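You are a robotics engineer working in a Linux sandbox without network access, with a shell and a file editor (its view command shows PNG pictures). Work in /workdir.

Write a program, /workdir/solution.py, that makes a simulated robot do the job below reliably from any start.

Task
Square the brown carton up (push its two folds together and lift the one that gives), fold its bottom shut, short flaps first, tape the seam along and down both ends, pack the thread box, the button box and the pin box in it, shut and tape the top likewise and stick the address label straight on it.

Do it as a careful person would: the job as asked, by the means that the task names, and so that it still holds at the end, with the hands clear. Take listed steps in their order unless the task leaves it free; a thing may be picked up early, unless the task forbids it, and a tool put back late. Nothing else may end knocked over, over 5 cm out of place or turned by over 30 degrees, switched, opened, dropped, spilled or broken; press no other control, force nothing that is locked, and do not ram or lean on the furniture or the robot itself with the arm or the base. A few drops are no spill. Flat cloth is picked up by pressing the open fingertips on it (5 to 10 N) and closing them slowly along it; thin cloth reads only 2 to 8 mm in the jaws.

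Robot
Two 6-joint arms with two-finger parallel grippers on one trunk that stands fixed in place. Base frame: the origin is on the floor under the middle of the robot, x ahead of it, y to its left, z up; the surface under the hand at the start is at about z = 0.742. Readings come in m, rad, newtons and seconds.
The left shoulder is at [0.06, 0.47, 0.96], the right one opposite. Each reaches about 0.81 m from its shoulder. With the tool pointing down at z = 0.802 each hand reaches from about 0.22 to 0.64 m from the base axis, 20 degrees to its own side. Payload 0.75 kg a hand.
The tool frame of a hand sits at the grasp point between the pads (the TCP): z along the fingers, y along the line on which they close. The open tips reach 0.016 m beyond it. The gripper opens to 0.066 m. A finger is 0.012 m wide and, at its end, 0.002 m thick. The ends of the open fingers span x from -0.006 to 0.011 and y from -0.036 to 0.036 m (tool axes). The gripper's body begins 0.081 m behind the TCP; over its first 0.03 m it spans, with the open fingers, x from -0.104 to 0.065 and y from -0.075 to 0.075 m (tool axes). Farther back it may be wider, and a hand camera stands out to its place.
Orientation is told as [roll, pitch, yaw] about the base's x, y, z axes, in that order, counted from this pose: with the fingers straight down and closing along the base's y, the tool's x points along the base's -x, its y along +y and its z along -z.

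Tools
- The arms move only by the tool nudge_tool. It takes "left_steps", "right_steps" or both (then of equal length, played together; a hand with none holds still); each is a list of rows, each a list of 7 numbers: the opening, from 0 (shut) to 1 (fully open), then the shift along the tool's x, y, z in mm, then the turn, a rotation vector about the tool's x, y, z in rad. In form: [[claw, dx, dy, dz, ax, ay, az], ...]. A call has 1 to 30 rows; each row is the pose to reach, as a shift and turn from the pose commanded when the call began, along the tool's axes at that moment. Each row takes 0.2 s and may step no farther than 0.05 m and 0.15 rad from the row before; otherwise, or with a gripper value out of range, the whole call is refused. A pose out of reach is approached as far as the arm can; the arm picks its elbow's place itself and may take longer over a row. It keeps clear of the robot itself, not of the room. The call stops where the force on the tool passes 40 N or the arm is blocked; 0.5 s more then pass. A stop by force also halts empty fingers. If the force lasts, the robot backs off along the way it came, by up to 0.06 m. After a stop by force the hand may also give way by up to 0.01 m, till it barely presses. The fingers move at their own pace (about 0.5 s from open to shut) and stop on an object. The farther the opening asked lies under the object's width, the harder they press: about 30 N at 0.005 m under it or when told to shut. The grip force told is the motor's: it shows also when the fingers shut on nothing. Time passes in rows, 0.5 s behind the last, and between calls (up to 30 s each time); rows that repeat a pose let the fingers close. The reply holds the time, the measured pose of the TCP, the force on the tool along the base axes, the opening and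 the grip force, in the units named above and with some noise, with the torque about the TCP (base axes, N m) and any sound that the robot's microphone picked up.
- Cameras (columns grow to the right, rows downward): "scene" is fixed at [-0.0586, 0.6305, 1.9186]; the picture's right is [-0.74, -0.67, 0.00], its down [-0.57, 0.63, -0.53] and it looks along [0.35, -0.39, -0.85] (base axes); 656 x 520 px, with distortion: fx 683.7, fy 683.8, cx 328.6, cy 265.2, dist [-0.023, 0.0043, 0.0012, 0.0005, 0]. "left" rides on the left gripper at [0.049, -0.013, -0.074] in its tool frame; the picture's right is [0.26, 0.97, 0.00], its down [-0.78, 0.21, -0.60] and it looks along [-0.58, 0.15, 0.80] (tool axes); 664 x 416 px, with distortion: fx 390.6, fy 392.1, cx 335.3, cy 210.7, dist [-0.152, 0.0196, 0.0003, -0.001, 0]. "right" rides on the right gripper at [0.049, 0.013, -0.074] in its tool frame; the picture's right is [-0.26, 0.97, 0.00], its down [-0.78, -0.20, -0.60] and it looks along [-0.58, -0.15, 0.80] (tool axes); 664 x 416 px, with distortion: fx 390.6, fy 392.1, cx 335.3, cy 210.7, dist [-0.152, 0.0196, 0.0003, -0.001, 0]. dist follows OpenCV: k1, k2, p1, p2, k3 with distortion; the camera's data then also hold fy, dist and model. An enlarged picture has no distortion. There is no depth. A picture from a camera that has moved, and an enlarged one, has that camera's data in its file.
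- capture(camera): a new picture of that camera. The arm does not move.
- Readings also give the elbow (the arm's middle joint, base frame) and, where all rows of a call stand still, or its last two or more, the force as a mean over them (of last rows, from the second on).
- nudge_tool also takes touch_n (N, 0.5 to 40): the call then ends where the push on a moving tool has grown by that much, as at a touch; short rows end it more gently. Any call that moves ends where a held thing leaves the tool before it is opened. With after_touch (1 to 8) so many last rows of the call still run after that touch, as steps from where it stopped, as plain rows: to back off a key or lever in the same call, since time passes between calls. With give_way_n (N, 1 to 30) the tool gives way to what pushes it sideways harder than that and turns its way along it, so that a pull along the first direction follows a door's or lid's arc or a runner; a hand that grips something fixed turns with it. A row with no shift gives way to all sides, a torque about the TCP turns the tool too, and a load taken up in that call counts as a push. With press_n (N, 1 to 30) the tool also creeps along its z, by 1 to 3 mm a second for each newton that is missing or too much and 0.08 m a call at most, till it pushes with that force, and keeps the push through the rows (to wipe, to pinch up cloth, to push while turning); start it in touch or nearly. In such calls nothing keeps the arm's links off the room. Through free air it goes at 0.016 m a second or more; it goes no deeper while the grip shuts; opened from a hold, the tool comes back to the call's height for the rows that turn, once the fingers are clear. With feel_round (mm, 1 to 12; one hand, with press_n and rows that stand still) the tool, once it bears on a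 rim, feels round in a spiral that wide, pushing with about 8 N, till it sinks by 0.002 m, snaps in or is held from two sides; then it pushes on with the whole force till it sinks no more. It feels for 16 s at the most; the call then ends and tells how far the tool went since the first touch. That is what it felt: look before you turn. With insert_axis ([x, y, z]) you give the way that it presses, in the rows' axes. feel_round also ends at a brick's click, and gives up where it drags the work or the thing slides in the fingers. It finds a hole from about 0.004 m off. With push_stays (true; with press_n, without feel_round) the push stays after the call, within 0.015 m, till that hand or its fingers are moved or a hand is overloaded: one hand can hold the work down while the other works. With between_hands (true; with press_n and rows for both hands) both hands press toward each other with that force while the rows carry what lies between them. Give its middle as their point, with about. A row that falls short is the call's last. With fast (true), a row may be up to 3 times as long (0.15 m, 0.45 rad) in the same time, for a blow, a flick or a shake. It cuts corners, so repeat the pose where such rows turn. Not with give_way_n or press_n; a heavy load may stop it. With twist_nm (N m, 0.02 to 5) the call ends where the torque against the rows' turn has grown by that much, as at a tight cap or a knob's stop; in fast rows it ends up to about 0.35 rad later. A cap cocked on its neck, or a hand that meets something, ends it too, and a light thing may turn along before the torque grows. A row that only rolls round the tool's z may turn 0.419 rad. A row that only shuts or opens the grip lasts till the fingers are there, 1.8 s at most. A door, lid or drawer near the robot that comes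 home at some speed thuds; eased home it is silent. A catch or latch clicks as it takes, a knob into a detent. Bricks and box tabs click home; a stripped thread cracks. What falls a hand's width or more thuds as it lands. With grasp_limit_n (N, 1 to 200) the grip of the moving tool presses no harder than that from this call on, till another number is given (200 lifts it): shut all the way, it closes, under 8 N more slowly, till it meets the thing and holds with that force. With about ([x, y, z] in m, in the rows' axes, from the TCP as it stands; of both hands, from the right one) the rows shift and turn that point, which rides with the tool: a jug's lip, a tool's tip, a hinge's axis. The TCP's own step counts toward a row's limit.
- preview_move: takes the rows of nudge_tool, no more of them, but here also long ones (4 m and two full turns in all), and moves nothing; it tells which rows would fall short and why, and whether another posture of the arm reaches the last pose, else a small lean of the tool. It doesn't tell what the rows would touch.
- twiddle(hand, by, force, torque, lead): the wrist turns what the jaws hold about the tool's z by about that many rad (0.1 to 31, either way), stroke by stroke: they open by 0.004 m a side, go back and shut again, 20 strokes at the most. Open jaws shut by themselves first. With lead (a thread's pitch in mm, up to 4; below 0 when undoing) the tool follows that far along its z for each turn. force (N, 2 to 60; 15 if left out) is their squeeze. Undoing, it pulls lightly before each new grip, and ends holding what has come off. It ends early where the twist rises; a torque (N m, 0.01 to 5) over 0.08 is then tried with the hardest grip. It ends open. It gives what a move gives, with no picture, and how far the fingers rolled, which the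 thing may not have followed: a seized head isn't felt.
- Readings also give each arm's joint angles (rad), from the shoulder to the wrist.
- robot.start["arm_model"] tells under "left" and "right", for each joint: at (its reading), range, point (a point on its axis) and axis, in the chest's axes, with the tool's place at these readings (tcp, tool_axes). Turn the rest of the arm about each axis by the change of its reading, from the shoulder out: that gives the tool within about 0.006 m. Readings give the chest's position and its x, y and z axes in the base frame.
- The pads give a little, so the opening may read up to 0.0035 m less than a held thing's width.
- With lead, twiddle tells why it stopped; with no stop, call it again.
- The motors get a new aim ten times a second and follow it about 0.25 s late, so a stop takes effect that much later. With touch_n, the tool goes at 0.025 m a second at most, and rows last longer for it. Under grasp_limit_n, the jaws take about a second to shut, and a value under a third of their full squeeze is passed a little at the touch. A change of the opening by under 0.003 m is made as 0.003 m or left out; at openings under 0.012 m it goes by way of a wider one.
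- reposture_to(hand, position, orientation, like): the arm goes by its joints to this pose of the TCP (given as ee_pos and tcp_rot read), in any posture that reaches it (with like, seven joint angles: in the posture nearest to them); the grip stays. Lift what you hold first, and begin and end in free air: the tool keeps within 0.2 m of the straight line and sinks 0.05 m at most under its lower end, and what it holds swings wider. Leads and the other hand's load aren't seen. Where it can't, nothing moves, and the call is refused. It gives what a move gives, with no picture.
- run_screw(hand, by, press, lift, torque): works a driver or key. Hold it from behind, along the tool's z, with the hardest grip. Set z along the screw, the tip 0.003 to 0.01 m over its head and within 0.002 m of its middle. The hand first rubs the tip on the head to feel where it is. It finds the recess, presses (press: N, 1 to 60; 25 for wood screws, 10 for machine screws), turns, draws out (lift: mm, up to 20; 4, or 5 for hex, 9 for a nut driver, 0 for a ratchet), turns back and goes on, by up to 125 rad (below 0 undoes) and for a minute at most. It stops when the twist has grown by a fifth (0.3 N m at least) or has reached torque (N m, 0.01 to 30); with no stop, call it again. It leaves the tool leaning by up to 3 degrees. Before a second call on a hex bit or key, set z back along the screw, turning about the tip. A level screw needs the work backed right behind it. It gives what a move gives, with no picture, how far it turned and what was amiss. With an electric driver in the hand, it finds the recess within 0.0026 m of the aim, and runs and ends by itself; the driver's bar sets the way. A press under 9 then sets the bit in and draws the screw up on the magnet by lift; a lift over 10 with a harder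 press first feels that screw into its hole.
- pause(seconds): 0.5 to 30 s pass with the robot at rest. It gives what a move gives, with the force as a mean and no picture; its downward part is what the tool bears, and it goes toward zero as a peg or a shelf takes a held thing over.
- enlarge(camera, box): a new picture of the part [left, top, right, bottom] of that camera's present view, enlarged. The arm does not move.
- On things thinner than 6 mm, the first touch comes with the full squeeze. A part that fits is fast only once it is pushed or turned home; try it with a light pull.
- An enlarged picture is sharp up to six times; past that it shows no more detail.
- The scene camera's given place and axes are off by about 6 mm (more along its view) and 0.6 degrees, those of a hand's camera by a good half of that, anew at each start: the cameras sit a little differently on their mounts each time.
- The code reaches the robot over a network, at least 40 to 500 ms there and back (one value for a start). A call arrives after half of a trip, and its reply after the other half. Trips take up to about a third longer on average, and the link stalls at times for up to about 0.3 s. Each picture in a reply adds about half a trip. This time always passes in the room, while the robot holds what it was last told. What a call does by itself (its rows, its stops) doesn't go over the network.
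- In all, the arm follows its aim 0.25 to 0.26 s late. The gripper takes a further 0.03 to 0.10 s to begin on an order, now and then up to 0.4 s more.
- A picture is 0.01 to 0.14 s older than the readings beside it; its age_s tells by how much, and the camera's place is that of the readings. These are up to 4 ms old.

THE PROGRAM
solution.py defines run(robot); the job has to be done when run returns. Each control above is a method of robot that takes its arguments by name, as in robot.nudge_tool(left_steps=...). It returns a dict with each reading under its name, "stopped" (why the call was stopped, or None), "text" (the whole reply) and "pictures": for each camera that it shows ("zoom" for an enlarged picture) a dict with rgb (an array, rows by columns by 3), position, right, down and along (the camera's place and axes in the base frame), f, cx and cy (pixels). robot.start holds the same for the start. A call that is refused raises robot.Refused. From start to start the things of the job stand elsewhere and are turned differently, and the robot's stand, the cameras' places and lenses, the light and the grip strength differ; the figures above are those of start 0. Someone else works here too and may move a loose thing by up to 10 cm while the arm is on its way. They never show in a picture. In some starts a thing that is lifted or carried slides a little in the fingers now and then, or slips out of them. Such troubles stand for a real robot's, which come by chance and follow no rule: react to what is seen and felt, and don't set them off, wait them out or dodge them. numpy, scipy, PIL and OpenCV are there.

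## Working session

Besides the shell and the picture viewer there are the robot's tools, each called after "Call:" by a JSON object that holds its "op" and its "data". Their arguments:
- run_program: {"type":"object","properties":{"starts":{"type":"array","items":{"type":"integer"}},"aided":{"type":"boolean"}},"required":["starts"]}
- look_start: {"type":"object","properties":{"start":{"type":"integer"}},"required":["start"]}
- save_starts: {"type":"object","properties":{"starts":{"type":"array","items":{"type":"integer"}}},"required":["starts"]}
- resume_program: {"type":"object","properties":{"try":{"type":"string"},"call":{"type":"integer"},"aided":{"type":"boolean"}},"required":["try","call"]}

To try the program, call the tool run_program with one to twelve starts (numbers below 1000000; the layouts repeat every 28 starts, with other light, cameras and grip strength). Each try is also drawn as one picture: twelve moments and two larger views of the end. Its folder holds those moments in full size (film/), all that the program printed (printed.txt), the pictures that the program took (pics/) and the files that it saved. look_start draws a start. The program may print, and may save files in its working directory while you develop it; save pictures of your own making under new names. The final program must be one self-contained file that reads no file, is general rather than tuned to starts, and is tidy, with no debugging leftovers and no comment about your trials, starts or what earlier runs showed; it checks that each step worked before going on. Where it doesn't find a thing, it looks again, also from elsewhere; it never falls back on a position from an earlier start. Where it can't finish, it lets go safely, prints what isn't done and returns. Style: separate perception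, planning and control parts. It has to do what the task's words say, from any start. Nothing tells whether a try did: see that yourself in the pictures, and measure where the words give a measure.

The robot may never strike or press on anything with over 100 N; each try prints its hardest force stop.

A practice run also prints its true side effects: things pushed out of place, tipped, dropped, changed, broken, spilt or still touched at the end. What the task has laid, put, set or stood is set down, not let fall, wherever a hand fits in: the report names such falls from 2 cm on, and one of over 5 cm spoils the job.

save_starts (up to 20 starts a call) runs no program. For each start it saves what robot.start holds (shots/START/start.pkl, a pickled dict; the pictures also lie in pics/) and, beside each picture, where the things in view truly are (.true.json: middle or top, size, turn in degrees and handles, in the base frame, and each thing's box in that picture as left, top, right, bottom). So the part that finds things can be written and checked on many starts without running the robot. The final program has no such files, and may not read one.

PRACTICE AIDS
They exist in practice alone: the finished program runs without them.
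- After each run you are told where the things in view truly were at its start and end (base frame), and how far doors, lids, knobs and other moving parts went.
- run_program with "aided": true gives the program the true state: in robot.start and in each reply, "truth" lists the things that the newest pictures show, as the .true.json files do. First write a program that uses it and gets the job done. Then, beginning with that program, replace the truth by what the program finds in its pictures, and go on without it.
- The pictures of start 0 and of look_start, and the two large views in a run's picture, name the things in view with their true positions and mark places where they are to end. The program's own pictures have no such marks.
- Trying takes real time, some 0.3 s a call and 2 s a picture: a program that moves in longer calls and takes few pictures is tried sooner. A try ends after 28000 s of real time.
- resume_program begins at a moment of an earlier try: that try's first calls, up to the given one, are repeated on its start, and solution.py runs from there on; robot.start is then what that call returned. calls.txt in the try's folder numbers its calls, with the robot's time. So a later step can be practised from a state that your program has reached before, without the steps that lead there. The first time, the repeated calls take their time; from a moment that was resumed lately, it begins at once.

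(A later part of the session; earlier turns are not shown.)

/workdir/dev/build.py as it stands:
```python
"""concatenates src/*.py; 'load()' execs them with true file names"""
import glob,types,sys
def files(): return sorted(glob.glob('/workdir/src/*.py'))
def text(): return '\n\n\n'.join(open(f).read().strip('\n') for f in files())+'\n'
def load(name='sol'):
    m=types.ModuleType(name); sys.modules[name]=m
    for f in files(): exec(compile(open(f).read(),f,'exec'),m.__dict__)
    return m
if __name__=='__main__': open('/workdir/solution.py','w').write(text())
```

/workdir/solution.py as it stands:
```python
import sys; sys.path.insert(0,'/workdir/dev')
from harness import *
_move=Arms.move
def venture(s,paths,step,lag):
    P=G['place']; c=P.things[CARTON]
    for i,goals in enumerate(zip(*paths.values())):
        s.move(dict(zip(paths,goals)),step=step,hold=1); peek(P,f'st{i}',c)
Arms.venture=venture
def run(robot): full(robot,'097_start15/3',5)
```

```bash
cd /workdir && cat src/82_square.py src/86_pack.py
```

```text
def take_box(place, name, along, tilts):
    """Grips a box with the left hand and lifts it off the table."""
    arms, hand = place.arms, place.arms[LEFT]
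    for _ in range(6):
        size = box_extent(name, place.things[name])
        path, _ = easiest(LEFT, box_grasps(place.things[name], size, along, tilts),
                          Obstacles(place.blocks(("table", "mat", name))))
        place.travel(LEFT, path[0])
        path = last_look(place, name, [place.view(LEFT), place.close_view(path[1].p, 0.12)], path)
        if not path:
            continue
        above, goal = path
        arms.move({LEFT: goal.by(0.03 * Z)})
        arms.settle(LEFT)
        arms.move({LEFT: goal}, step=0.01)
        arms.grip(LEFT, 0.0, hold=6, grasp_limit_n=12)
        gripped = hand.pose
        with suppress(Stopped):
            arms.move({LEFT: goal.by(0.018 * Z, grip=0.0)}, step=0.008)
        arms.grip(LEFT, 0.0, hold=2)
        if abs(hand.opening - size[1]) < 0.005:
            hand.hold(name, place.things.pop(name).carried(gripped, hand.pose), box_balls(name))
            return
        if hand.opening > 0.012:
            arms.move({LEFT: [goal.by(grip=0.0), goal, goal]}, step=0.008)
        arms.move({LEFT: above}, step=0.015)
        place.tumbled.add(name)
    raise Trouble(f"the {name} could not be picked up")


def set_box_down(place, keep_clear):
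    """Sets the box in the left hand down on the table, away from the given balls."""
    arms, hand = place.arms, place.arms[LEFT]
    name = hand.holding
    goal = plan_parking(hand, keep_clear, Obstacles(place.blocks(("table", "mat"))),
                        place.things["mat"])
    place.travel(LEFT, goal.by(0.018 * Z), room=0.004)
    arms.move({LEFT: goal.by(0.001 * Z)}, step=0.008)
    arms.grip(LEFT, 1.0)
    place.put_down(LEFT)
    arms.shift(LEFT, 0.07 * Z)
    locate(place, name, [place.view(LEFT), place.close_view(goal.p, 0.12)])


def carton_views(place, radius=0.25):
    carton = place.things[CARTON]
    return [place.close_view(carton.edge_points(slice(None)).mean(0), radius)] + [place.view(side) for side in SIDES]


def slide_flat(place, target):
    """Presses on the flat carton with both hands and slides it toward the target."""
    arms, carton = place.arms, place.things[CARTON]
    paths, end = plan_slide(carton, target, place.fixed(boxes=True), 6)
    for side in SIDES:
        place.rest(side, around(carton.p, 0.2))
    for side, path in paths.items():
        place.travel(side, path[0].by(0.05 * Z, push=ZERO))
    if has_moved(place, CARTON, carton_views(place), 0.01):
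        return
    arms.move({side: [path[0].by(0.012 * Z, push=ZERO), path[0]] for side, path in paths.items()}, step=0.012)
    arms.move(paths, step=0.012, hold=2)
    arms.move({side: [path[-1].by(push=ZERO), path[-1].by(0.08 * Z, push=ZERO)] for side, path in paths.items()})
    for side in SIDES:
        place.rest(side, around(carton.p, 0.2))
    place.things[CARTON] = end
    locate(place, CARTON, carton_views(place))


def lay_out(place):
    """Makes room, and slides the flat carton to where both hands can get at its folds."""
    mat = place.things["mat"]
    for _ in range(14):
        carton = place.things[CARTON]
        target = plan_flat_place(carton, place.fixed(), mat)
        costs = [flat_place_cost(spot, place.fixed(), mat) for spot in (carton, target)]
        print("lay out", carton.p.round(3), heading(carton.u), target.p.round(3), heading(target.u), costs)
        if costs[0] < costs[1] + 0.25:
            target = carton
        needed = room_needed(carton, target)
        in_the_way = [name for name in BOX_SIZES if name in place.things
                      and Obstacles(place.things[name].blocks()).gap(*needed) < 0.008]
        if place.arms[LEFT].holding:
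            set_box_down(place, needed)
        elif in_the_way:
            name = max(in_the_way, key=lambda name: place.things[name].p[1])
            take_box(place, name, 0.0, (0, 10, 20))
            set_box_down(place, needed)
        elif target is carton:
            return
        else:
            slide_flat(place, target)
    raise Trouble("the flat carton could not be slid to a place with room to square it up")


def track(place, views, loose=(), guesses=()):
    """Follows the opened carton in the views; tells whether they leave no doubt of it."""
    carton, fit = track_carton([place.things[CARTON], *guesses], views, place.others(CARTON), loose)
    print("track", carton.centre.round(3), round(heading(carton.u)), carton.joints[:5].round(), round(float(fit), 2))
    if fit > 0.35:
        place.things[CARTON] = carton
    return fit > 0.35


def spot_carton(place, guesses=()):
    """Finds the opened carton anywhere in the scene camera's view, before the hands move."""
    carton, fit = search_carton([place.things[CARTON], *guesses], place.view("scene"),
                                place.others(CARTON))
    print("spot", carton.centre.round(3), round(heading(carton.u)), carton.R[2, 2].round(1), round(float(fit), 2))
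    if fit > 0.3:
        place.things[CARTON] = carton


def inspect(place, loose=(), guesses=()):
    """Looks at the opened carton with the scene camera and each free hand; gives the views."""
    for ahead, aside in ((0.35, 0.5), (0.8, 0.15), (0.0, 0.9)):
        centre = place.things[CARTON].centre
        views = [place.look(side, centre, 0.15, vec(ahead, sign * aside, -1), 0.34)
                 for side, sign in zip(SIDES, (-1, 1)) if not place.arms[side].holding]
        views.insert(0, place.close_view(centre, 0.26))
        if track(place, views, loose, guesses):
            return views
        spot_carton(place, guesses)
    raise Trouble("the carton does not look as it should")


def carton_has_moved(place, tolerance=0.004):
    """A last look, with the hands in their places, at whether the carton is where it was."""
    before = place.things[CARTON]
    if not track(place, carton_views(place, 0.26)):
        inspect(place)
        return True
    return apart(before, place.things[CARTON]) > tolerance


def feel_for_folds(place, rises):
    """Sets the shut tips against the folds of the flat carton, so high above the mat."""
    arms, carton = place.arms, place.things[CARTON]
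    spots = {side: beside_fold(side, carton, place.things["mat"]) for side in SIDES}
    arms.move({side: goal.by(0.011 * Z) for side, (goal, _) in spots.items()})
    arms.settle(*SIDES)
    folds, heights = at_folds(carton, 2, 0, 0, 24, -0.002), {}
    for side, (goal, ground) in spots.items():
        touch = arms.feel(side, -Z)
        if touch is None or abs(touch[2] - goal.p[2]) > 0.006:
            raise Trouble("a hand did not come down on the table beside its fold")
        heights[side] = touch[2] + MAT_Z - ground + rises[side]
        arms.move({side: Goal(vec(*goal.p[:2], heights[side] + 0.002))})
    arms.move({side: Goal(vec(*folds[side].p[:2], heights[side])) for side in SIDES}, step=0.003)
    for side in SIDES:
        arms.level(side, heights[side])


def prise_open(place, rises):
    """Pushes the folds of the flat carton together and lifts the one that gives.

    The push grows until the folds come nearer; gives how much stiffer than usual they are.
    """
    arms, carton = place.arms, place.things[CARTON]
    feel_for_folds(place, rises)
    left, right, u = arms[LEFT].aim, arms[RIGHT].aim, carton.u
    stages = [{LEFT: left.by(push=squeeze * u), RIGHT: right.by(lift * Z, push=-squeeze * u)}
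              for squeeze, lift in PRISING]
    arms.move(both(stages[:1]), hold=1)
    span = norm(arms[RIGHT].tips - arms[LEFT].tips)
    if abs(span - LENGTH - WIDTH) < 0.012:
        arms.move(both(stages[1:]), step=0.002)
        for squeeze in np.arange(PRISING[-1][0], min(hardest_squeeze(carton), 24), 2):
            goals = at_folds(carton, OPENING[0][0], 0, squeeze, OPENING[0][3])
            goals[LEFT] = left.by(push=goals[LEFT].push)
            arms.move(goals, step=0.003, hold=2)
            closer = span - norm(arms[RIGHT].tips - arms[LEFT].tips)
            print("prise", squeeze, round(span, 4), round(closer, 4))
            if closer > 0.025:
                break
            if closer > 0.0058:
                return (squeeze / PRISING[-1][0]) ** 0.7
    arms.move(both([stages[0], {LEFT: left, RIGHT: right}]), step=0.006)
    raise Trouble("the fold did not give")


def square_up(place, rises):
    """Opens the carton past square, so that it springs back to square."""
    arms, carton = place.arms, place.things[CARTON]
    flat = carton.corner_angle < 12
    stages = [stage for stage in OPENING[1:] + OVERFOLDING if stage[0] > carton.corner_angle]
    tilt = 24 if flat else stages[0][3]
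    ready = at_folds(carton, carton.corner_angle, 0, 0, tilt, 0.007 if flat else 0.02)
    place.take_places({side: goal.by(0.05 * Z) for side, goal in ready.items()})
    if has_moved(place, CARTON, carton_views(place)) if flat else carton_has_moved(place):
        return
    if flat:
        place.stiffness = prise_open(place, rises)
    else:
        arms.move(both([ready, at_folds(carton, carton.corner_angle, 0, 3, tilt)]), step=0.008)
    arms.move(both([at_folds(carton, corner, lift, place.stiffness * squeeze, tilt)
                    for corner, lift, squeeze, tilt in stages]), step=0.008)
    arms.wait(10)
    arms.move(both([at_folds(carton, *stage) for stage in LAYING_BACK]), step=0.008)
    away = at_folds(carton, *AWAY)
    arms.move({side: [goal.by(0.01 * Z), goal.by(0.06 * Z)] for side, goal in away.items()},
              step=0.015)
    place.things[CARTON] = carton.with_joints(0, 88)
    inspect(place, loose=(0,))


def closing_place(place, top):
    return plan_closing_place(place.fixed(boxes=True), place.fixed(without=GUN),
                              place.things["mat"], top)


def stand_up(place):
    """Takes the lying carton by its upper wall and stands it on its top flaps."""
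    arms, hand, carton = place.arms, place.arms[LEFT], place.things[CARTON]
    target, path, _ = plan_standing_up(carton, closing_place(place, False),
                                       place.fixed(boxes=True), place.things["mat"])
    entry, carrying = path[:len(STANDING_ENTRY)], path[len(STANDING_ENTRY):]
    place.rest(RIGHT, around(target.top, 0.15))
    place.travel(LEFT, entry[0])
    if carton_has_moved(place, 0.006):
        return
    arms.settle(LEFT)
    arms.move({LEFT: entry[1:]}, step=0.015)
    arms.grip(LEFT, 0.0, grasp_limit_n=200)
    standing, place.carton_before = target.with_joints(0, carton.corner_angle), [carton]
    place.things[CARTON] = standing.at(standing.p + target.centre - standing.centre)
    arms.move({LEFT: carrying[:-1]}, step=0.02, restarts=1)
    if hand.pose[0][2] - hand.aim.p[2] < 0.008:
        arms.settle(LEFT)
    arms.lower(LEFT, carrying[-1])
    arms.grip(LEFT, 0.4)
    p, R = carrying[-1][:2]
    arms.move({LEFT: [Goal(point, within_reach(LEFT, point, turn(target.v, -lean) @ R, ZERO))
                      for point, lean in ((p + max(0.04, hand.aim.p[2] - p[2]) * Z, 14),
                                          (p + 0.11 * Z, 28))]})
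    spot_carton(place, [carton])
    inspect(place, loose=(0,), guesses=[carton])
    place.carton_before = []
def turn_over(place):
    """Squeezes the carton between two opposite upright edges and turns it about that diagonal."""
    arms, carton = place.arms, place.things[CARTON]
    target = plan_packing_place(place.fixed(boxes=True), place.things["mat"], carton)
    stages = turning_over(carton, target)
    place.take_places({side: at_edge(side, *stages[0], out=0.045) for side in SIDES})
    if carton_has_moved(place):
        return
    arms.move(edge_paths(stages[:1], out=0.012))
    arms.settle(*SIDES)
    arms.move(edge_paths(stages[:1]), step=0.004)
    arms.move(edge_paths(stages[:1], 9), hold=2)
    place.things[CARTON], place.carton_before = target, [carton]
    arms.move(edge_paths(stages, 9), step=0.012, spin=0.07, restarts=2)
    arms.move(edge_paths(stages[-1:]), step=0.01)
    arms.move(edge_paths(stages[-1:], out=0.05), step=0.01)
    spot_carton(place, [carton])
    inspect(place, guesses=[carton])
    place.carton_before = []


def pack(place, name):
    """Takes a box by one end, lowers it into the carton until it nears the floor and lets go."""
    arms, hand = place.arms, place.arms[LEFT]
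    if not hand.holding:
        place.rest(RIGHT, around(place.things[CARTON].top, 0.15))
        take_box(place, name, BOX_SIZES[name][0] / 2 - 0.018, range(PACKING[name][1], 22, 4))
        arms.shift(LEFT, 0.04 * Z, step=0.015)
    way_in, way_out = packing_path(place.things[CARTON], hand.held, name)
    place.travel(LEFT, way_in[0])
    if carton_has_moved(place):
        return
    arms.settle(LEFT)
    arms.move({LEFT: way_in[1:3]}, step=0.02)
    arms.move({LEFT: way_in[3:]}, step=0.008, spin=0.06)
    arms.grip(LEFT, min(1.0, (hand.opening + 0.012) / JAW))
    hand.let_go()
    arms.move({LEFT: way_out}, step=0.02)


def is_packed(place, name):
    """Looks into the carton for a box that is neither on the table nor in the hand."""
    if name in place.things or place.arms[LEFT].holding:
        return False
    carton = place.things[CARTON]
    for side, lean in ((LEFT, 0.22 * carton.v), (RIGHT, 0.3 * X), (LEFT, 0.4 * Y), (LEFT, ZERO)):
        share = share_in_carton(carton, name, place.look(side, carton.centre, 0.08, lean - Z, 0.28))
        print("in carton", name, share)
        if share > 0.1:
            return True
    find_lost(place, [name])
    return False


def draw_along(place, target):
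    """Pinches the near short flap of the open carton and draws the carton to the target."""
    arms, carton = place.arms, place.things[CARTON]
    above, *path = easiest(LEFT, turning_paths(carton, target), place.fixed())[0]
    place.rest(RIGHT, around(target.top, 0.15))
    place.travel(LEFT, above)
    if carton_has_moved(place):
        return
    arms.settle(LEFT)
    arms.move({LEFT: path[0]}, step=0.015)
    arms.grip(LEFT, 0.0, hold=4, grasp_limit_n=200)
    arms.move({LEFT: [goal.by(0.004 * Z, grip=0.0) for goal in path] + [path[-1].by(grip=0.0)]},
              step=0.012, spin=0.06)
    arms.grip(LEFT, 0.6)
    arms.shift(LEFT, -0.08 * path[-1].R[:, 2])
    place.things[CARTON] = glide(carton, target, 1)
    inspect(place)


def take_label(place):
    """Pinches the label's free end and peels it off the feeder."""
    arms, hand, feeder = place.arms, place.arms[RIGHT], place.things[FEEDER]
    place.things[FEEDER] = Thing(FEEDER_SHAPE, feeder.p, feeder.R)
    path, _ = easiest(RIGHT, label_grasps(feeder), place.fixed(without=FEEDER), room=0.008)
    place.take_places({RIGHT: path[0]})
    path = last_look(place, FEEDER, [place.view(RIGHT), place.close_view(path[1].p, 0.14)], path)
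    if not path:
        return
    scooping, peeling = path[:len(LABEL_SCOOPING)], path[len(LABEL_SCOOPING):]
    for goal in scooping[:2]:
        arms.move({RIGHT: goal}, step=0.01, grasp_limit_n=200)
        arms.settle(RIGHT)
    arms.move({RIGHT: scooping[2:]}, step=0.004, hold=1)
    arms.move({RIGHT: peeling[0]}, hold=4)
    arms.move({RIGHT: peeling[1:]}, step=0.005)
    hand.hold(LABEL, pinched_label(-90).carried(HOME, hand.pose), LABEL_BALLS)
    feeder = place.things[FEEDER]
    place.things[FEEDER] = Thing(BARE_FEEDER_SHAPE, feeder.p, feeder.R)


def lay_label(place):
    """Lays the label on the carton; the left hand holds it while the right lets go, and dabs it."""
    arms, hand, carton = place.arms, place.arms[RIGHT], place.things[CARTON]
    place.take_places({RIGHT: label_path(carton, hand.held, LABEL_LAYING)[0]})
    expected = hand.held.carried(HOME, hand.pose)
    views = [place.look(LEFT, expected.p, 0.06, vec(0.1, -0.6, -1), 0.22), place.close_view(expected.p, 0.12)]
    label, fit = fit_held_label(expected, hand.pose, views, list(place.things.values()))
    print("label", fit, (expected.R.T @ (label.p - expected.p)).round(4), np.degrees(rotvec(expected.R.T @ label.R)).round(1))
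    if fit < 0.4:
        hand.let_go()
        raise Trouble("the label is not in the hand")
    hand.hold(LABEL, label, LABEL_BALLS)
    if carton_has_moved(place):
        return
    carton, held = place.things[CARTON], hand.held
    path = label_path(carton, held, LABEL_LAYING)
    arms.move({RIGHT: path[0]}, step=0.01)
    arms.settle(RIGHT)
    arms.move({RIGHT: path[1:]}, step=0.006, spin=0.06)
    hand.let_go()
    place.things[LABEL] = laid_label(carton)
    dabs = [easiest(LEFT, dabbing_paths(carton, along), place.fixed())[0] for along in LABEL_DABS]
    place.travel(LEFT, dabs[0][0], room=0.012)
    bear_down(place, dabs[0], 12)
    leave = label_path(carton, held, LABEL_LEAVING, 0.15)
    arms.move({RIGHT: leave[0]}, step=0.004, hold=3)
    arms.move({RIGHT: leave[1:]}, step=0.004)
    lift_off(place)
    for dab in dabs[1:]:
        arms.move({LEFT: dab[0]})
        bear_down(place, dab, 8)
        lift_off(place)


def label_is_on(place):
    """Looks whether the label lies flat and straight on the top of the carton."""
    top = place.things[CARTON].top
    place.rest(RIGHT, around(top, 0.15))
    views = [place.look(LEFT, place.things[LABEL].p, 0.07, -Z, 0.24)]
    place.rest(LEFT, around(top, 0.15))
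    views.insert(0, place.close_view(top, 0.2))
    del place.things[LABEL]
    if not track(place, views):
        views = inspect(place)
    carton = place.things[CARTON].with_joints(UPPER, 90, 90, 90, 90)
    label, fit = best_fit([laid_label(carton)], views, [carton])
    place.things[LABEL] = label
    print("label on", fit, carton.R.T @ (label.p - carton.top), heading(label.R[:, 0]) - heading(carton.u))
    return fit > 0.5 and norm(label.R[:, 0] - carton.u) < np.radians(8)
```

```bash
cd /workdir && cat src/55_paths.py; sed -n '111,$p' src/56_paths2.py | head -c 17000
```

```text
# ======================================================================================
# Planning: the paths of the hands for each step, and the places to work at
# ======================================================================================

def strain(paths, obstacles, cargo=None, room=0.02):
    """0 for paths that are easy and clear when played together, 1 or more if they are not safe."""
    margins, balls = [], []
    for side, path in paths.items():
        q = joint_path(side, np.array([goal.p for goal in path]),
                       np.array([goal.R for goal in path]))
        if np.isnan(q).any():
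            return 20.0
        balls.append(Chain(side, q).balls(max(goal.grip for goal in path), cargo))
        margins += [joint_room(q).min() / 0.15, (q[:, 2].min() - 0.4) / 0.25,
                    (np.abs(q[:, 4]).min() - 0.08) / 0.22, obstacles.gap(*balls[-1]).min() / room]
    if len(balls) == 2:
        margins.append((gap_between(*balls).min() + 0.004) / 0.015)
    return min(20.0, (np.maximum(1 - np.array(margins), 0) ** 2).sum())


def both(pairs):
    """Turns a list of goals for both hands into a path for each hand."""
    return {side: [pair[side] for pair in pairs] for side in SIDES}


def easiest(side, paths, obstacles, cargo=None, beside=None, room=0.02):
    """The least strained of the paths, which come in order of preference, and its strain.

    beside is the path that the other hand follows at the same time.
    """
    best, least, other = None, np.inf, {OTHER[side]: beside} if beside else {}
    for rank, path in enumerate(paths):
        if 0.02 * rank >= least:
            break
        cost = strain({side: path, **other}, obstacles, cargo, room) + 0.02 * rank
        if cost < least:
            best, least = path, cost
    return best, least


def footprint(thing, height=0.01):
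    """Small balls along the outline of a thing's solids on the table."""
    points = thing.edge_points(slice(None, None, 3))
    points = points[points[:, 2] < TABLE_Z + 0.08]
    return np.c_[points[:, :2], np.full(len(points), TABLE_Z + height)], np.zeros(len(points))


def glide(a, b, share):
    """The thing a on its way to the place of b, turning about its middle."""
    middle = a.R.T @ (a.edge_points(slice(None)).mean(0) - a.p)
    R = rot(share * rotvec(b.R @ a.R.T)) @ a.R
    return a.at(a.point(middle) + share * (b.point(middle) - a.point(middle)) - R @ middle, R)


# ---- sliding, squaring and standing up the carton ----

CLOSING_PLACE, PACKING_PLACE = vec(0.41, -0.04, -30), vec(0.41, 0.05, -105)
TIP_RISES = ((0.0015, 0.006), (0.0025, 0.007), (0.0005, 0.005))
PRISING = ((5, 0), (9, 0.003), (12, 0.007), (12, 0.02), (12, 0.035))
WAIST_TORQUE = 9.3
OPENING = ((25, 0, 12, 24), (32, 0, 10, 28), (40, 0, 8, 32), (55, 0, 6, 38), (70, 0, 5, 40))
OVERFOLDING = ((85, 12, 4, 40), (100, 25, 4, 40), (115, 40, 4, 40), (128, 53, 4, 40),
               (138, 63, 4, 40))
STANDING_ENTRY = ((0.105, 25), (0.067, 20), (0.037, 10), (0, 0))
AWAY = (85, 0, 0, 44, 0.03)
LAYING_BACK = ((125, 50, 3, 40), (112, 30, 2, 42), (102, 15, 1, 46), (96, 4, 0, 48), (90, 0, 0, 46))


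def at_folds(carton, corner, lift, squeeze, tilt, out=0.0):
    """Both hands' shut tips at the folds, as the carton opens and rolls up by the angle lift."""
    u = carton.u
    pivot = carton.p + LENGTH / 2 * u + 0.012 * carton.R[:, 2]
    arms = {LEFT: LENGTH * blend(-u, Z, lift) - (0.003 + out) * u - CARD * Z,
            RIGHT: WIDTH * blend(u, Z, corner - lift) + (0.003 + out) * u - 0.002 * Z}
    push = squeeze * unit(arms[RIGHT] - arms[LEFT])
    turns = {LEFT: aimed(heading(u), max(tilt, 40), -90), RIGHT: aimed(heading(-u), tilt, 90)}
    return {side: tips_at(pivot + arms[side], turns[side], 0.0, sign * push)
            for side, sign in zip(SIDES, (1, -1))}


def beside_fold(side, carton, mat):
    """Where a hand's tips stand on the mat or the table, well off its edge; and the height there."""
    for out in (0.007, 0.019):
        goal = at_folds(carton, 2, 0, 0, 24, out)[side]
        tips = goal.p + TIP * goal.R[:, 2]
        beyond = (np.abs((tips - mat.p) @ mat.R)[:2] - MAT_HALF).max()
        if abs(beyond) > 0.006:
            break
    ground = MAT_Z if beyond < 0 else TABLE_Z
    return goal.by((ground - tips[2]) * Z), ground


def standing_up_paths(carton, target):
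    """Ways to take the lying carton by its upper wall and stand it up.

    The hand levels out as it slides over the flap, so that it keeps clear of the robot's stand.
    """
    w = carton.R[:, 2]
    roof = carton.p + WIDTH * blend(carton.u, carton.v, carton.corner_angle) + CARD / 2 * Z
    R = target.R @ carton.R.T
    for spot, swing, roll, hover in itertools.product((-0.04, -0.06, -0.02, 0.01), (0, 6), (1, -1),
                                                      (0.05, 0.025)):
        inward = blend(-w, carton.u, swing)
        point = roof + spot * carton.u + 0.033 * w
        entry = [tips_at(point - back * inward, axes_from(blend(inward, -Z, pitch), roll * Z),
                         0.5, ZERO) for back, pitch in STANDING_ENTRY]
        lifted = entry[-1].by(0.07 * Z, grip=0.0)
        end = Goal(target.centre + R @ (entry[-1].p - carton.centre), R @ lifted.R, 0.0, ZERO)
        yield entry + [lifted, between(lifted, end.by(hover * Z), 0.5).by((0.005 + hover) * Z),
                       end.by(hover * Z), end.by(0.003 * Z)]


def plan_standing_up(carton, wish, obstacles, mat):
    """Where to stand the carton up, at or short of the wished-for place; the path; its strain."""
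    plans = []
    for short, angle in ((0, 0), (0.025, 0), (0.05, 0), (0.05, -25), (0.09, -25), (0.13, -40)):
        target = standing_carton(wish.centre + short * bearing(115), heading(wish.u) + angle)
        path, cost = easiest(LEFT, standing_up_paths(carton, target), obstacles)
        plans.append((target, path, cost + 6 * short + standing_cost(target, obstacles, mat)))
        if cost < 0.5:
            break
    return min(plans, key=lambda plan: plan[2])


def hardest_squeeze(carton):
    """The force between the folds beyond which an arm counts as blocked."""
    return WAIST_TORQUE / max(abs((carton.p - SHOULDER[side]) @ carton.R[:, 2]) for side in SIDES)


def squaring_paths(carton):
    stages = [(2, 0, 0, 24, 0.012), OPENING[1], OPENING[4], OVERFOLDING[-1], LAYING_BACK[-2], AWAY]
    return both([at_folds(carton, *stage) for stage in stages])


def flat_place_cost(carton, fixed, mat):
    cost = strain(squaring_paths(carton), fixed)
    cost += ramp(fixed.gap(*footprint(carton)), 0.025, 0) ** 2
    if cost < 3:
        standing = standing_carton(CLOSING_PLACE[:2], CLOSING_PLACE[2])
        cost += easiest(LEFT, standing_up_paths(carton.with_joints(0, 88), standing), fixed)[1]
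    folds = np.abs(carton.p + np.outer((-0.11, 0.25), carton.u) - mat.p)[:, :2]
    beyond = np.maximum(folds - vec(0.1, 0.19), 0).sum(0)
    return cost + beyond @ vec(8, 1) + 0.15 * max(23 - hardest_squeeze(carton), 0)


def plan_flat_place(carton, fixed, mat):
    """A place for the flat carton, not far from where it lies, at which it can be squared up."""
    trials = [lying_carton(x, y, yaw) for x in np.arange(0.36, 0.57, 0.02)
              for y in np.arange(0.04, 0.27, 0.02) for yaw in range(-110, -59, 10)]

    def effort(trial):
        return (0.5 * norm(trial.p - carton.p) + 0.1 * norm(rotvec(trial.R @ carton.R.T))
                + 0.3 * np.abs(trial.u[0]))

    best, least = None, np.inf
    for trial in sorted(trials, key=effort):
        if effort(trial) >= least:
            break
        cost = effort(trial) + flat_place_cost(trial, fixed, mat)
        if cost < least and min(fixed.gap(*footprint(glide(carton, trial, share)))
                                for share in (0.25, 0.5, 0.75)) > 0.004:
            best, least = trial, cost
    if best is None:
        raise Trouble("there is no room to square the carton up")
    return best


def plan_slide(carton, target, obstacles, press):
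    """Paths on which both hands slide the flat carton all or part of the way; where it gets to."""
    spots = [vec(s, 0.008, w) for s in np.linspace(-0.07, 0.21, 8) for w in (0, -0.04, 0.04, -0.085, 0.085)]
    pairs = sorted(itertools.permutations(range(len(spots)), 2),
                   key=lambda pair: -min(norm(spots[pair[0]] - spots[pair[1]]), 0.25)
                   + abs(spots[pair[0]][2]) + abs(spots[pair[1]][2]))
    for part in (1, 0.6, 0.4, 0.25):
        stages = [glide(carton, target, part * share) for share in np.linspace(0, 1, 5)]
        paths = {}
        for side, (index, spot) in itertools.product(SIDES, enumerate(spots)):
            points = [stage.point(spot) for stage in stages]
            path = [tips_at(point, aimed(heading(point - SHOULDER[side]), 22), 0.0, -press * Z)
                    for point in points]
            if strain({side: path}, obstacles) < 0.3:
                paths[side, index] = path
        for left, right in pairs:
            if (LEFT, left) in paths and (RIGHT, right) in paths and norm(spots[left] - spots[right]) > 0.17:
                pair = {LEFT: paths[LEFT, left], RIGHT: paths[RIGHT, right]}
                if strain(pair, obstacles) < 0.6:
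                    return pair, stages[-1]
    raise Trouble("the hands cannot get at the flat carton")


def room_needed(carton, target):
    """Balls that cover where the flat carton slides and where the left hand works on it."""
    path = squaring_paths(target)[LEFT]
    q = joint_path(LEFT, np.array([goal.p for goal in path]), np.array([goal.R for goal in path]))
    centres, radii = Chain(LEFT, q).balls(0.0)
    swept = [footprint(glide(carton, target, share)) for share in np.linspace(0, 1, 9)]
    return (np.vstack([*centres] + [balls[0] for balls in swept]),
            np.concatenate([radii] * len(q) + [balls[1] for balls in swept]))


# ---- the boxes ----

def box_balls(name):
    length, width, height = BOX_SIZES[name]
    return np.array([(x, 0, 0, np.hypot(width, height) / 2)
                     for x in np.linspace(-1, 1, 3) * (length - width) / 2])


def box_grasps(box, size, along, tilts):
    """Paths down to a box from either end, to take it so far along from its middle."""
    for tilt, sign in itertools.product(tilts, (1, -1)):
        ahead = sign * box.R[:, 0]
        point = box.p + along * ahead + (size[2] / 2 - 0.016) * Z
        goal = tips_at(point, within_reach(LEFT, point + 0.06 * Z, aimed(heading(ahead), tilt), reach=0.595), 1.0, ZERO)
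        yield [goal.by(0.06 * Z), goal]


def plan_parking(hand, keep_clear, obstacles, mat):
    """A goal at which the hand sets the box that it holds down out of the way."""
    box = hand.held.carried(HOME, hand.pose)
    up = max((*box.R.T[1:], *-box.R.T[1:]), key=lambda axis: axis[2])
    box = box.at(R=rot(np.arccos(min(up[2], 1)) * unit(np.cross(up, Z))) @ box.R)
    height = TABLE_Z + box_extent(hand.holding, box)[2] / 2
    trials = [box.at(vec(x, y, height), turn(Z, angle) @ box.R)
              for x in np.arange(mat.p[0] - 0.09, 0.62, 0.025)
              for y in np.arange(0.28, mat.p[1] + 0.54, 0.025) for angle in range(-60, 61, 30)]
    trials.sort(key=lambda trial: norm(trial.p - box.p) + 0.1 * np.abs(trial.R[1, 0]))
    for room in (0.04, 0.02):
        for trial in trials:
            if min(Obstacles(trial.blocks()).gap(*keep_clear) + 0.015, obstacles.gap(*footprint(trial))) > room:
                R = trial.R @ hand.held.R.T
                goal = Goal(trial.p - R @ hand.held.p, R, 1.0, ZERO)
                if strain({LEFT: [goal.by(0.05 * Z), goal]}, obstacles) < 0.2:
                    return goal._replace(grip=None)
    raise Trouble("there is no room to set a box aside")
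TAPE_OFF = ((-0.112, 0.011, 42, 0, -9), (-0.118, 0.003, 35, 0, -3), (-0.119, -0.005, 28, 0, 0))
TAPE_PRESS = ((-0.114, -0.012, 26, 0, -1),)
END_PRESSES = (2, 3.5, 5, 6.5, 8, 9.5, 11, 12.5)
ROLLER_AT_END = 0.116
TAPE_TAIL = 0.04
TAPE_AWAY = ((-0.13, -0.02, 50, 0, 0), (-0.13, 0.04, 58, 0, 0), (-0.1, 0.065, 62, 0, 0))


def cargo_of(held, balls):
    return np.c_[held.p + balls[:, :3] @ held.R.T, balls[:, 3]]


def gun_grasps(gun):
    for tilt in (GUN_GRASP_TILT, GUN_GRASP_TILT + 5):
        goal = Goal(gun.point(GUN_GRASP), gun.R @ aimed(0, tilt, 180), 0.6, ZERO)
        yield [goal.by(0.07 * Z), goal]


def span_of(side, goal):
    """How far the wrist is from the shoulder."""
    return norm(goal.p - HAND_LENGTH * goal.R[:, 2] - SHOULDER[side])


def gun_lift(grasp, gun, obstacles):
    """Draws the gun nearer if the arm is stretched, and lifts it while it swings in the fingers."""
    inward = unit((SHOULDER[RIGHT] - grasp.p) * vec(1, 1, 0))
    pull = next((pull for pull in np.arange(span_of(RIGHT, grasp) - 0.5, 0.02, -0.01)
                 if obstacles.gap(*footprint(gun.at(gun.p + pull * inward))) > 0.015), 0.0)
    return [grasp.by(by * inward + up * Z, grip=0.0)
            for by, up in ((0, 0), (pull, 0), (pull, 0.1), (pull + 0.02, 0.15))]


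def swung(gun, angle):
    return gun.at(R=turn(Z, angle) @ gun.R)


def gun_swings(gun, angle):
    """Paths on which the fingers, loosely astride the handle, swing the gun about its roll."""
    for along in (-0.165, -0.13):
        path = []
        for share in np.linspace(0, 1, 7):
            stage = swung(gun, share * angle)
            point = stage.point(vec(along, -0.025, -0.008))
            R = within_reach(RIGHT, point + 0.05 * Z, stage.R @ aimed(0, 0, 180), reach=0.588)
            path.append(tips_at(point, R, 0.58, ZERO))
        yield ([path[0].by(up * Z, grip=0.75) for up in (0.055, 0)] + path
               + [path[-1].by(up * Z, grip=0.75) for up in (0, 0.055)])


def plan_gun_swing(gun, obstacles):
    """By how much to swing the gun for its handle to be within easy reach."""
    def cost(angle):
        grasp = next(gun_grasps(swung(gun, angle)))
        gap = min(obstacles.gap(*footprint(swung(gun, share * angle))) for share in (0.4, 0.7, 1))
        return (0.002 * abs(angle) + 0.4 * (angle != 0) + 2 * ramp(gap, 0.012, 0) * (angle != 0)
                + 20 * max(span_of(RIGHT, grasp[1]) - 0.55, 0) + strain({RIGHT: grasp}, obstacles))

    return min(range(-90, 91, 10), key=cost)


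def taping_path(carton, held, stages):
    """Goals for the hand that holds the gun, which lies as held in its frame."""
    path = []
    for along, above, rise, inward, down in stages:
        ahead = -blend(-carton.u, Z, rise)
        R = np.column_stack([ahead, np.cross(ahead, carton.v), -carton.v]) @ held.R.T
        roller = carton.top + along * carton.u + above * Z
        path.append(Goal(roller - R @ held.point(ROLLER), R, 0.0, inward * carton.u + down * Z))
    return path


EASING_OFF = ((0.003, 2, 14), (0.005, 2, 11), (0.006, 2, 8), (0.006, 1, 4), (0.006, 0, 0))


def seam_holds(carton):
    """Paths on which the left hand's open fingers come down on both long flaps."""
    for tilt in (45, 52, 38):
        goal = tips_at(carton.top - 0.04 * carton.u + 0.003 * Z, aimed(heading(carton.u), tilt), 1.0, ZERO)
        yield [goal.by(0.06 * Z), goal]


def side_holds(carton):
    """Paths on which the left hand's shut tips come down on the carton beside the tape."""
    for along, swing in itertools.product((0, -0.025, -0.05), (0, 15)):
        point = carton.top + carton.R @ vec(along, 0.055, 0.003)
        goal = tips_at(point, aimed(heading(-carton.v) + swing, 40, -90), 0.0, ZERO)
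        yield [goal.by(0.05 * Z), goal]


# ---- turning the carton over between two edges ----

DIAGONAL = np.degrees(np.arctan2(WIDTH, LENGTH))
EDGE_GRIPS = {LEFT: (58, 45, -15), RIGHT: (45, 45, 0)}


def at_edge(side, middle, axis_heading, angle, squeeze=0.0, out=0.0):
    """Open jaws round an upright edge of the carton, turned by angle about its diagonal."""
    axis = bearing(axis_heading)
    inward = axis if side == LEFT else -axis
    first, last, swing = EDGE_GRIPS[side]
    level = np.cos(np.radians(angle))
    tilt = 90 - (90 - (first if level > 0 else last)) * level
    R = turn(Z, swing) @ turn(axis, angle) @ aimed(heading(inward), tilt, 180)
    return tips_at(middle - (0.0935 + out) * inward, R, 1.0, squeeze * inward)


def turning_over(carton, target):
    """The middle between the hands, the heading of the diagonal and the angle, step by step."""
    start, end = carton.centre - 0.011 * Z, target.centre + 0.011 * Z
    first, last = heading(carton.u) - DIAGONAL, heading(target.u) + DIAGONAL
    stages = [(start + height * Z, first, 0) for height in (0, 0.03, 0.06)]
    for share in np.linspace(0, 1, 19)[1:]:
        middle = start + share * (end - start)
        middle[2] = np.interp(share, (0, 0.15, 0.5, 0.75, 1), (
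            start[2] + 0.06, MAT_Z + 0.185, MAT_Z + 0.185, MAT_Z + 0.165, end[2] + 0.07))
        stages.append((middle, first + share * (last - first), 180 * share))
    return stages + [(end + height * Z, last, 180) for height in (0.035, 0)]


def edge_paths(stages, squeeze=0.0, out=0.0):
    return {side: [at_edge(side, *stage, squeeze, out) for stage in stages] for side in SIDES}


# ---- packing: the end that a box goes to, the hand's tilt at the table and in the carton, and
# the least height of the hand there ----

PACKING = {"thread box": (1, -6, 16, 0.818), "button box": (-1, -18, 16, 0.818),
           "pin box": (0, -12, 20, 0.807)}
FLOOR_Z = MAT_Z + 2 * CARD


def in_carton(carton, height, pitch, toward):
    """The left hand in the open carton, swung so that its tips are toward one end (-1 to 1)."""
    R = turn(Z, heading(carton.v)) @ turn(X, -25 * toward) @ aimed(0, pitch)
    p = carton.centre + 0.034 * carton.v + 0.05 * toward * carton.u
    return Goal(vec(p[0], p[1], height), R, 0.9, ZERO)


def packing_path(carton, held, name):
    """The left hand's way down into the carton until the box nears the floor, and out again."""
    toward, _, pitch, lowest = PACKING[name]
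    down = in_carton(carton, 0, pitch, toward)
    height = max(lowest, FLOOR_Z - held.carried(HOME, down[:2]).corners(0)[:, 2].min())
    way_in = ((1.01, pitch + 15, 0), (0.93, pitch, 0), (0.87, pitch - 5, 0),
              (max(0.845, height + 0.015), pitch - 3, 0.3 * toward),
              (height + 0.008, pitch, toward), (height, pitch, toward))
    way_out = ((height + 0.025, pitch, 0.8 * toward), (0.88, pitch, 0.3 * toward),
               (0.95, pitch + 10, 0), (1.0, pitch + 15, 0))
    return [[in_carton(carton, *stage)._replace(grip=None) for stage in way]
            for way in (way_in, way_out)]


# ---- the label: the fingertips' place along and above it, and the fingers' slope ----

LABEL_ASIDE, LABEL_PINCH = 0.032, vec(0.015 - LABEL_LENGTH / 2, 0, 0)
LABEL_SCOOPING = ((-0.007, 0.04, 1.0), (-0.007, -0.0115, 0.9), (0.0095, -0.0115, 0.7),
                  (0.011, -0.002, 0.55), (0.0145, 0.006, 0.4), (0.018, 0.011, 0.25))
LABEL_PEELING = ((0.018, 0.011, 0), (0.018, 0.022, 0), (0.027, 0.05, 0), (0.045, 0.08, 0),
                 (0.055, 0.13, 0))
LABEL_LAYING = ((-0.02, 0.09, 35), (-0.018, 0.052, 35), (-0.026, 0.03, 30), (-0.031, 0.012, 25),
                (-0.033, 0.006, 22))
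LABEL_LEAVING = ((-0.033, 0.01, 22), (-0.078, 0.01, 22), (-0.088, 0.05, 30))
LABEL_DABS = (-0.005, 0.036, -0.038)
LABEL_BALLS = np.array([(0.015, 0, 0, 0.04)])


def pinched_label(roll):
    """The label in the frame of a hand that has pinched its end."""
    return Thing(LABEL_SHAPE, -LABEL_PINCH, LEVEL).carried(tips_at(ZERO, aimed(0, 90, roll))[:2], HOME)


def laid_label(carton):
    return Thing(LABEL_SHAPE, carton.top + carton.R @ vec(0, LABEL_ASIDE, 0.0025), carton.R)


def label_grasps(feeder):
    """Paths on which the lower finger curls the label's free end up, and the pinch peels it off.

    Their stages give that finger's place beyond and above the free end, and the opening.
    """
    ahead = feeder.R[:, 0]
    for tilt in (45, 40, 35, 30):
        R = aimed(heading(ahead), tilt, -90)
        yield [tips_at(feeder.point(vec(beyond - LABEL_LENGTH / 2, 0, above))
                       + JAW / 2 * grip * blend(ahead, Z, tilt), R, grip, ZERO)
               for beyond, above, grip in LABEL_SCOOPING + LABEL_PEELING]


def label_path(carton, held, stages, grip=0.0):
    """Goals for the hand that holds the label, which lies as held in its frame."""
    path = []
    for along, above, rise in stages:
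        R = carton.R @ turn(Y, rise) @ held.R.T
        point = carton.top + carton.R @ vec(along, LABEL_ASIDE, above + 0.002)
        path.append(Goal(point - R @ held.point(LABEL_PINCH), R, grip, ZERO))
    return path


def dabbing_paths(carton, along):
    """Paths on which the left hand's shut tips come down on the label, so far along it."""
    point = carton.top + carton.R @ vec(along, LABEL_ASIDE + 0.002, 0.002)
    for swing in (0, -12, 12):
        R = within_reach(LEFT, point + 0.04 * Z, aimed(heading(-carton.v) + swing, 36, -90))
        goal = tips_at(point, R, 0.0, ZERO)
        yield [goal.by(0.04 * Z), goal]


# ---- the places to work at ----

def standing_cost(carton, fixed, mat):
    """How near a standing carton is to other things and to the edges of the mat and table."""
    points, radii = footprint(carton)
    beyond = np.maximum(np.abs(points - mat.p).max(0)[:2] - MAT_HALF, 0)
    return (np.maximum(1 - fixed.gap(points, radii) / 0.02, 0) ** 2 + 2 * beyond.sum()
            + (beyond[0] / 0.045) ** 3)


def gun_stretch(carton, held):
    """0 if the arm stays well bent all along the seam, 1 if it gets too straight to feel force."""
    path = taping_path(carton, held, TAPE_NEAR + TAPE_OVER + TAPE_OFF + TAPE_PRESS)
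    return max((max(span_of(RIGHT, goal) for goal in path) - 0.55) / 0.038, 0) ** 2


def taping_costs(carton, fixed):
    """The strains of taping the carton, one by one."""
    yield gun_stretch(carton, HANGING_GUN)
    stages = TAPE_NEAR[:2] + TAPE_OVER[1:] + TAPE_ALONG + TAPE_PRESS + TAPE_AWAY[:2]
    yield strain({RIGHT: taping_path(carton, HANGING_GUN, stages)}, fixed,
                 cargo_of(HANGING_GUN, GUN_BALLS))
    yield easiest(LEFT, seam_holds(carton), fixed)[1]
    yield easiest(LEFT, side_holds(carton), fixed)[1]


def folding_costs(carton, fixed):
    for short in (True, False):
        yield folding_paths(carton.with_joints(UPPER, 0, 0, 0, 0), short, fixed)[2]


def labelling_costs(carton, fixed):
    stages = LABEL_LAYING[::4] + LABEL_LEAVING
    yield strain({RIGHT: label_path(carton, pinched_label(-90), stages)}, fixed)
    yield easiest(LEFT, dabbing_paths(carton, LABEL_DABS[1]), fixed)[1]


def cheapest(trials, first_cost, further_costs):
    """The trial with the least sum of costs, and that sum; hopeless ones are dropped early."""
    best, least = None, np.inf
    for total, trial in sorted(((first_cost(trial), trial) for trial in trials), key=lambda e: e[0]):
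        costs = further_costs(trial)
        while total < least:
            cost = next(costs, None)
            if cost is None:
                best, least = trial, total
            else:
                total += cost
    return best, least


def plan_standing_place(fixed, mat, wish, yaws, lower_shut, further_costs):
    """The easiest place for the standing carton near a wished-for x, y and yaw."""
    trials = [standing_carton((x, y), yaw, lower_shut=lower_shut) for x in np.arange(0.38, 0.53, 0.015)
              for y in wish[1] + np.arange(-0.045, 0.12, 0.015) for yaw in yaws]
    return cheapest(trials, lambda trial: standing_cost(trial, fixed, mat) + 0.01 * abs(
        heading(trial.u) - wish[2]) + norm(trial.centre[:2] - wish[:2]), further_costs)


def bottom_costs(carton, fixed):
    yield strain(edge_paths(turning_over(carton, carton)[:3:2], out=0.035), fixed)
    yield from taping_costs(carton, fixed)
    yield from folding_costs(carton, fixed)


def top_costs(carton, fixed):
    for costs in (labelling_costs, taping_costs, folding_costs):
        yield from costs(carton, fixed)


def packing_costs(carton, fixed):
    yield strain({LEFT: [in_carton(carton, *stage) for stage in (
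        (1.01, 31, 0), (0.93, 16, 0), (0.818, 16, 1), (0.818, 16, -1))]}, fixed)


def plan_closing_place(fixed, fixed_without_gun, mat, top):
    costs = top_costs if top else bottom_costs
    return plan_standing_place(fixed, mat, CLOSING_PLACE, range(-42, -12, 3), top,
                               lambda trial: costs(trial, fixed_without_gun))[0]


def plan_shove(carton, costs, fixed, fixed_without_gun, mat):
    """By how much to slide the shut carton for a step with these costs; None if not at all."""
    now = sum(costs(carton, fixed_without_gun))
    if now < 1.5:
        return None
    shifts = np.arange(-0.075, 0.076, 0.015)
    target, least = cheapest(
        [carton.at(carton.p + vec(x, y, 0)) for x in shifts for y in shifts],
        lambda trial: standing_cost(trial, fixed, mat) + 8 * norm(trial.p - carton.p),
        lambda trial: costs(trial, fixed_without_gun))
    return target.p - carton.p if least < now + standing_cost(carton, fixed, mat) - 0.5 else None


def plan_packing_place(fixed, mat, carton):
    """Where to set the carton down when it is turned over."""
    def costs(trial):
        yield from packing_costs(trial, fixed)
        stages = turning_over(carton, trial)
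        yield strain(edge_paths(stages[-1:], out=0.05), fixed)
        yield strain(edge_paths(stages[::2]), fixed)

    return plan_standing_place(fixed, mat, PACKING_PLACE, range(-120, -89, 5), True, costs)[0]
```

```bash
cd /workdir && cp -r src bak/src_g && awk 'length>100 && $0 !~ /^ *print\("[a-z ]+", / {print FILENAME":"FNR": "$0}' src/*.py; cat dev/ed.py dev/names.py dev/D; grep -n "least_squares\|slope(\|NEUTRAL" dev/harness.py src/* | head
```

```text
src/30_vision.py:417:     slopes = np.array([view.project(middle + 0.01 * axis) - view.project(middle) for axis in (X, Y)]).T / 0.01
src/35_shapes.py:210:         points = carton.top + np.array([(x, y, z) for y in (-0.05, -0.04, -0.009, 0.009, 0.04, 0.05)]) @ carton.R.T
src/35_shapes.py:214:             marks[index] = np.fmax(marks[index], warmth[2:4].min() - np.median(warmth[[0, 1, 4, 5]]))
src/35_shapes.py:252:                  for trial in silhouette_matches(guess, guess.centre, views[0], "card", range(-50, 51, 10), 0.13)]
src/35_shapes.py:262:                 for far in silhouette_matches(guess, guess.centre, view, "card", range(-90, 90, 12), 0.3)
src/35_shapes.py:263:                 for near in silhouette_matches(far, far.centre, view, "card", range(-24, 25, 8), 0.06, 1)]
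src/50_planning.py:57:     return ((aside < balls[1] ** 2) & (along > 0) & (along < norm(rays)[..., None])).any(-1).mean(-1)
src/50_planning.py:168:              for angle in (0, 15, 30, 45, 60) for out, up, tilt in ((0.24, 0.04, 10), (0.33, 0.1, 30))]
src/55_paths.py:82:     """Where a hand's tips stand on the mat or the table, well off its edge; and the height there."""
src/55_paths.py:170:     spots = [vec(s, 0.008, w) for s in np.linspace(-0.07, 0.21, 8) for w in (0, -0.04, 0.04, -0.085, 0.085)]
src/55_paths.py:184:             if (LEFT, left) in paths and (RIGHT, right) in paths and norm(spots[left] - spots[right]) > 0.17:
src/55_paths.py:214:         goal = tips_at(point, within_reach(LEFT, point + 0.06 * Z, aimed(heading(ahead), tilt), reach=0.595), 1.0, ZERO)
src/55_paths.py:230:             if min(Obstacles(trial.blocks()).gap(*keep_clear) + 0.015, obstacles.gap(*footprint(trial))) > room:
src/56_paths2.py:14:             R = within_reach(LEFT, point, aimed(heading(-axes @ out), share ** 2 * lean, roll), ZERO)
src/56_paths2.py:81:         yield [on_flap(side, hinge, inward, lean, angle, radius, tilt + flatter * (angle < 100), *more)
src/56_paths2.py:102: GUN_BALLS = np.c_[[ROLLER, vec(0.095, -0.033, 0), vec(0.054, -0.038, 0), ZERO, vec(-0.076, -0.023, 0),
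src/56_paths2.py:188:         goal = tips_at(carton.top - 0.04 * carton.u + 0.003 * Z, aimed(heading(carton.u), tilt), 1.0, ZERO)
src/56_paths2.py:279:     return Thing(LABEL_SHAPE, -LABEL_PINCH, LEVEL).carried(tips_at(ZERO, aimed(0, 90, roll))[:2], HOME)
src/56_paths2.py:358:     for total, trial in sorted(((first_cost(trial), trial) for trial in trials), key=lambda e: e[0]):
src/56_paths2.py:371:     trials = [standing_carton((x, y), yaw, lower_shut=lower_shut) for x in np.arange(0.38, 0.53, 0.015)
src/60_control.py:177:                 self.move({side: [command.goal for command in row[done:]] for side, row in rows.items()},
src/60_control.py:274:                         hand.bias + error * np.where(rubbing * hand.rubbing > 0, 1, 0.5), -0.06, 0.06)
src/70_workplace.py:25:         return Obstacles(self.blocks(("table", "mat", CARTON, LABEL, without, *(() if boxes else BOX_SIZES))))
src/80_survey.py:45:     views = [place.view("scene")] + [place.close_view(middle + y * Y, 0.25) for y in (-0.35, 0, 0.35)]
src/80_survey.py:79:             views = [place.look(side, thing.p, radius, LOOKS[attempt % len(LOOKS)], 0.2 + radius / 2),
src/82_square.py:47:     return [place.close_view(carton.edge_points(slice(None)).mean(0), radius)] + [place.view(side) for side in SIDES]
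src/82_square.py:60:     arms.move({side: [path[0].by(0.012 * Z, push=ZERO), path[0]] for side, path in paths.items()}, step=0.012)
src/82_square.py:62:     arms.move({side: [path[-1].by(push=ZERO), path[-1].by(0.08 * Z, push=ZERO)] for side, path in paths.items()})
src/84_close.py:112:     arms.move({LEFT: [goal.by(0.025 * Z), goal.by(push=-5 * Z), goal.by(push=-force * Z)]}, step=0.01)
src/84_close.py:119:     """Lifts the left hand off the carton; its tips are drawn back first, as they may have sunk in."""
src/84_close.py:225:     views = [place.look(side, carton.top + sign * 0.09 * carton.u, 0.06, -sign * carton.u - 1.2 * Z, 0.22)
src/86_pack.py:100:     views = [place.look(LEFT, expected.p, 0.06, vec(0.1, -0.6, -1), 0.22), place.close_view(expected.p, 0.12)]
"""sub(file, old, new); fn(file, name, newsrc) replaces a top-level def"""
import re,glob
def path(k): return glob.glob(f'/workdir/src/{k}*.py')[0]
def sub(k,old,new,n=1):
    p=path(k); s=open(p).read(); assert s.count(old)>=1,(k,old); assert n!=1 or s.count(old)==1,('many',k,old); open(p,'w').write(s.replace(old,new))
def fn(name,new):
    for p in glob.glob('/workdir/src/*.py'):
        s=open(p).read(); m=re.search(rf'^def {name}\(.*?(?=^\n\n\S|\Z)',s,re.S|re.M)
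        if m:
            t=new.strip('\n')+'\n'
            open(p,'w').write(s[:m.start()]+t+s[m.end():] if new.strip() else (s[:m.start()]+s[m.end():].lstrip('\n')).rstrip('\n')+'\n'); return
    raise KeyError(name)
"""undefined global names in src"""
import sys,dis,builtins,types; sys.path.insert(0,'/workdir/dev')
import build
m=build.load(); src=build.text(); code=compile(src,'x','exec'); used=set()
def walk(c):
    for i in dis.get_instructions(c):
        if i.opname in('LOAD_GLOBAL','LOAD_NAME'):
            used.add(i.argval)
            if i.opname=='LOAD_GLOBAL' and not hasattr(m,i.argval) and not hasattr(builtins,i.argval): print('UNDEFINED',i.argval,c.co_name)
    for k in c.co_consts:
        if isinstance(k,types.CodeType): walk(k)
walk(code); print('unused',[k for k in vars(m) if k not in used and not k.startswith('__')])
#!/bin/bash
export OMP_NUM_THREADS=1; cd /workdir; python3 dev/dry.py $(seq 0 2 27) > /tmp/d1 2>&1 &  python3 dev/dry.py $(seq 1 2 27) > /tmp/d2 2>&1; wait; cat /tmp/d1 /tmp/d2 | cut -c1-${1:-300} | grep -v 's {}$' | head -40
dev/harness.py:111:    Q=rot(least_squares(f,np.zeros(3)).x)@R; return Thing(GUN_SHAPE,c+Q@vec(.037,.0075,0),Q)
src/10_geometry.py:15:from scipy.optimize import least_squares
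src/10_geometry.py:84:def slope(v):
src/20_arm.py:15:NEUTRAL = vec(0, 0, 1.5, 0, 1, 0)
```

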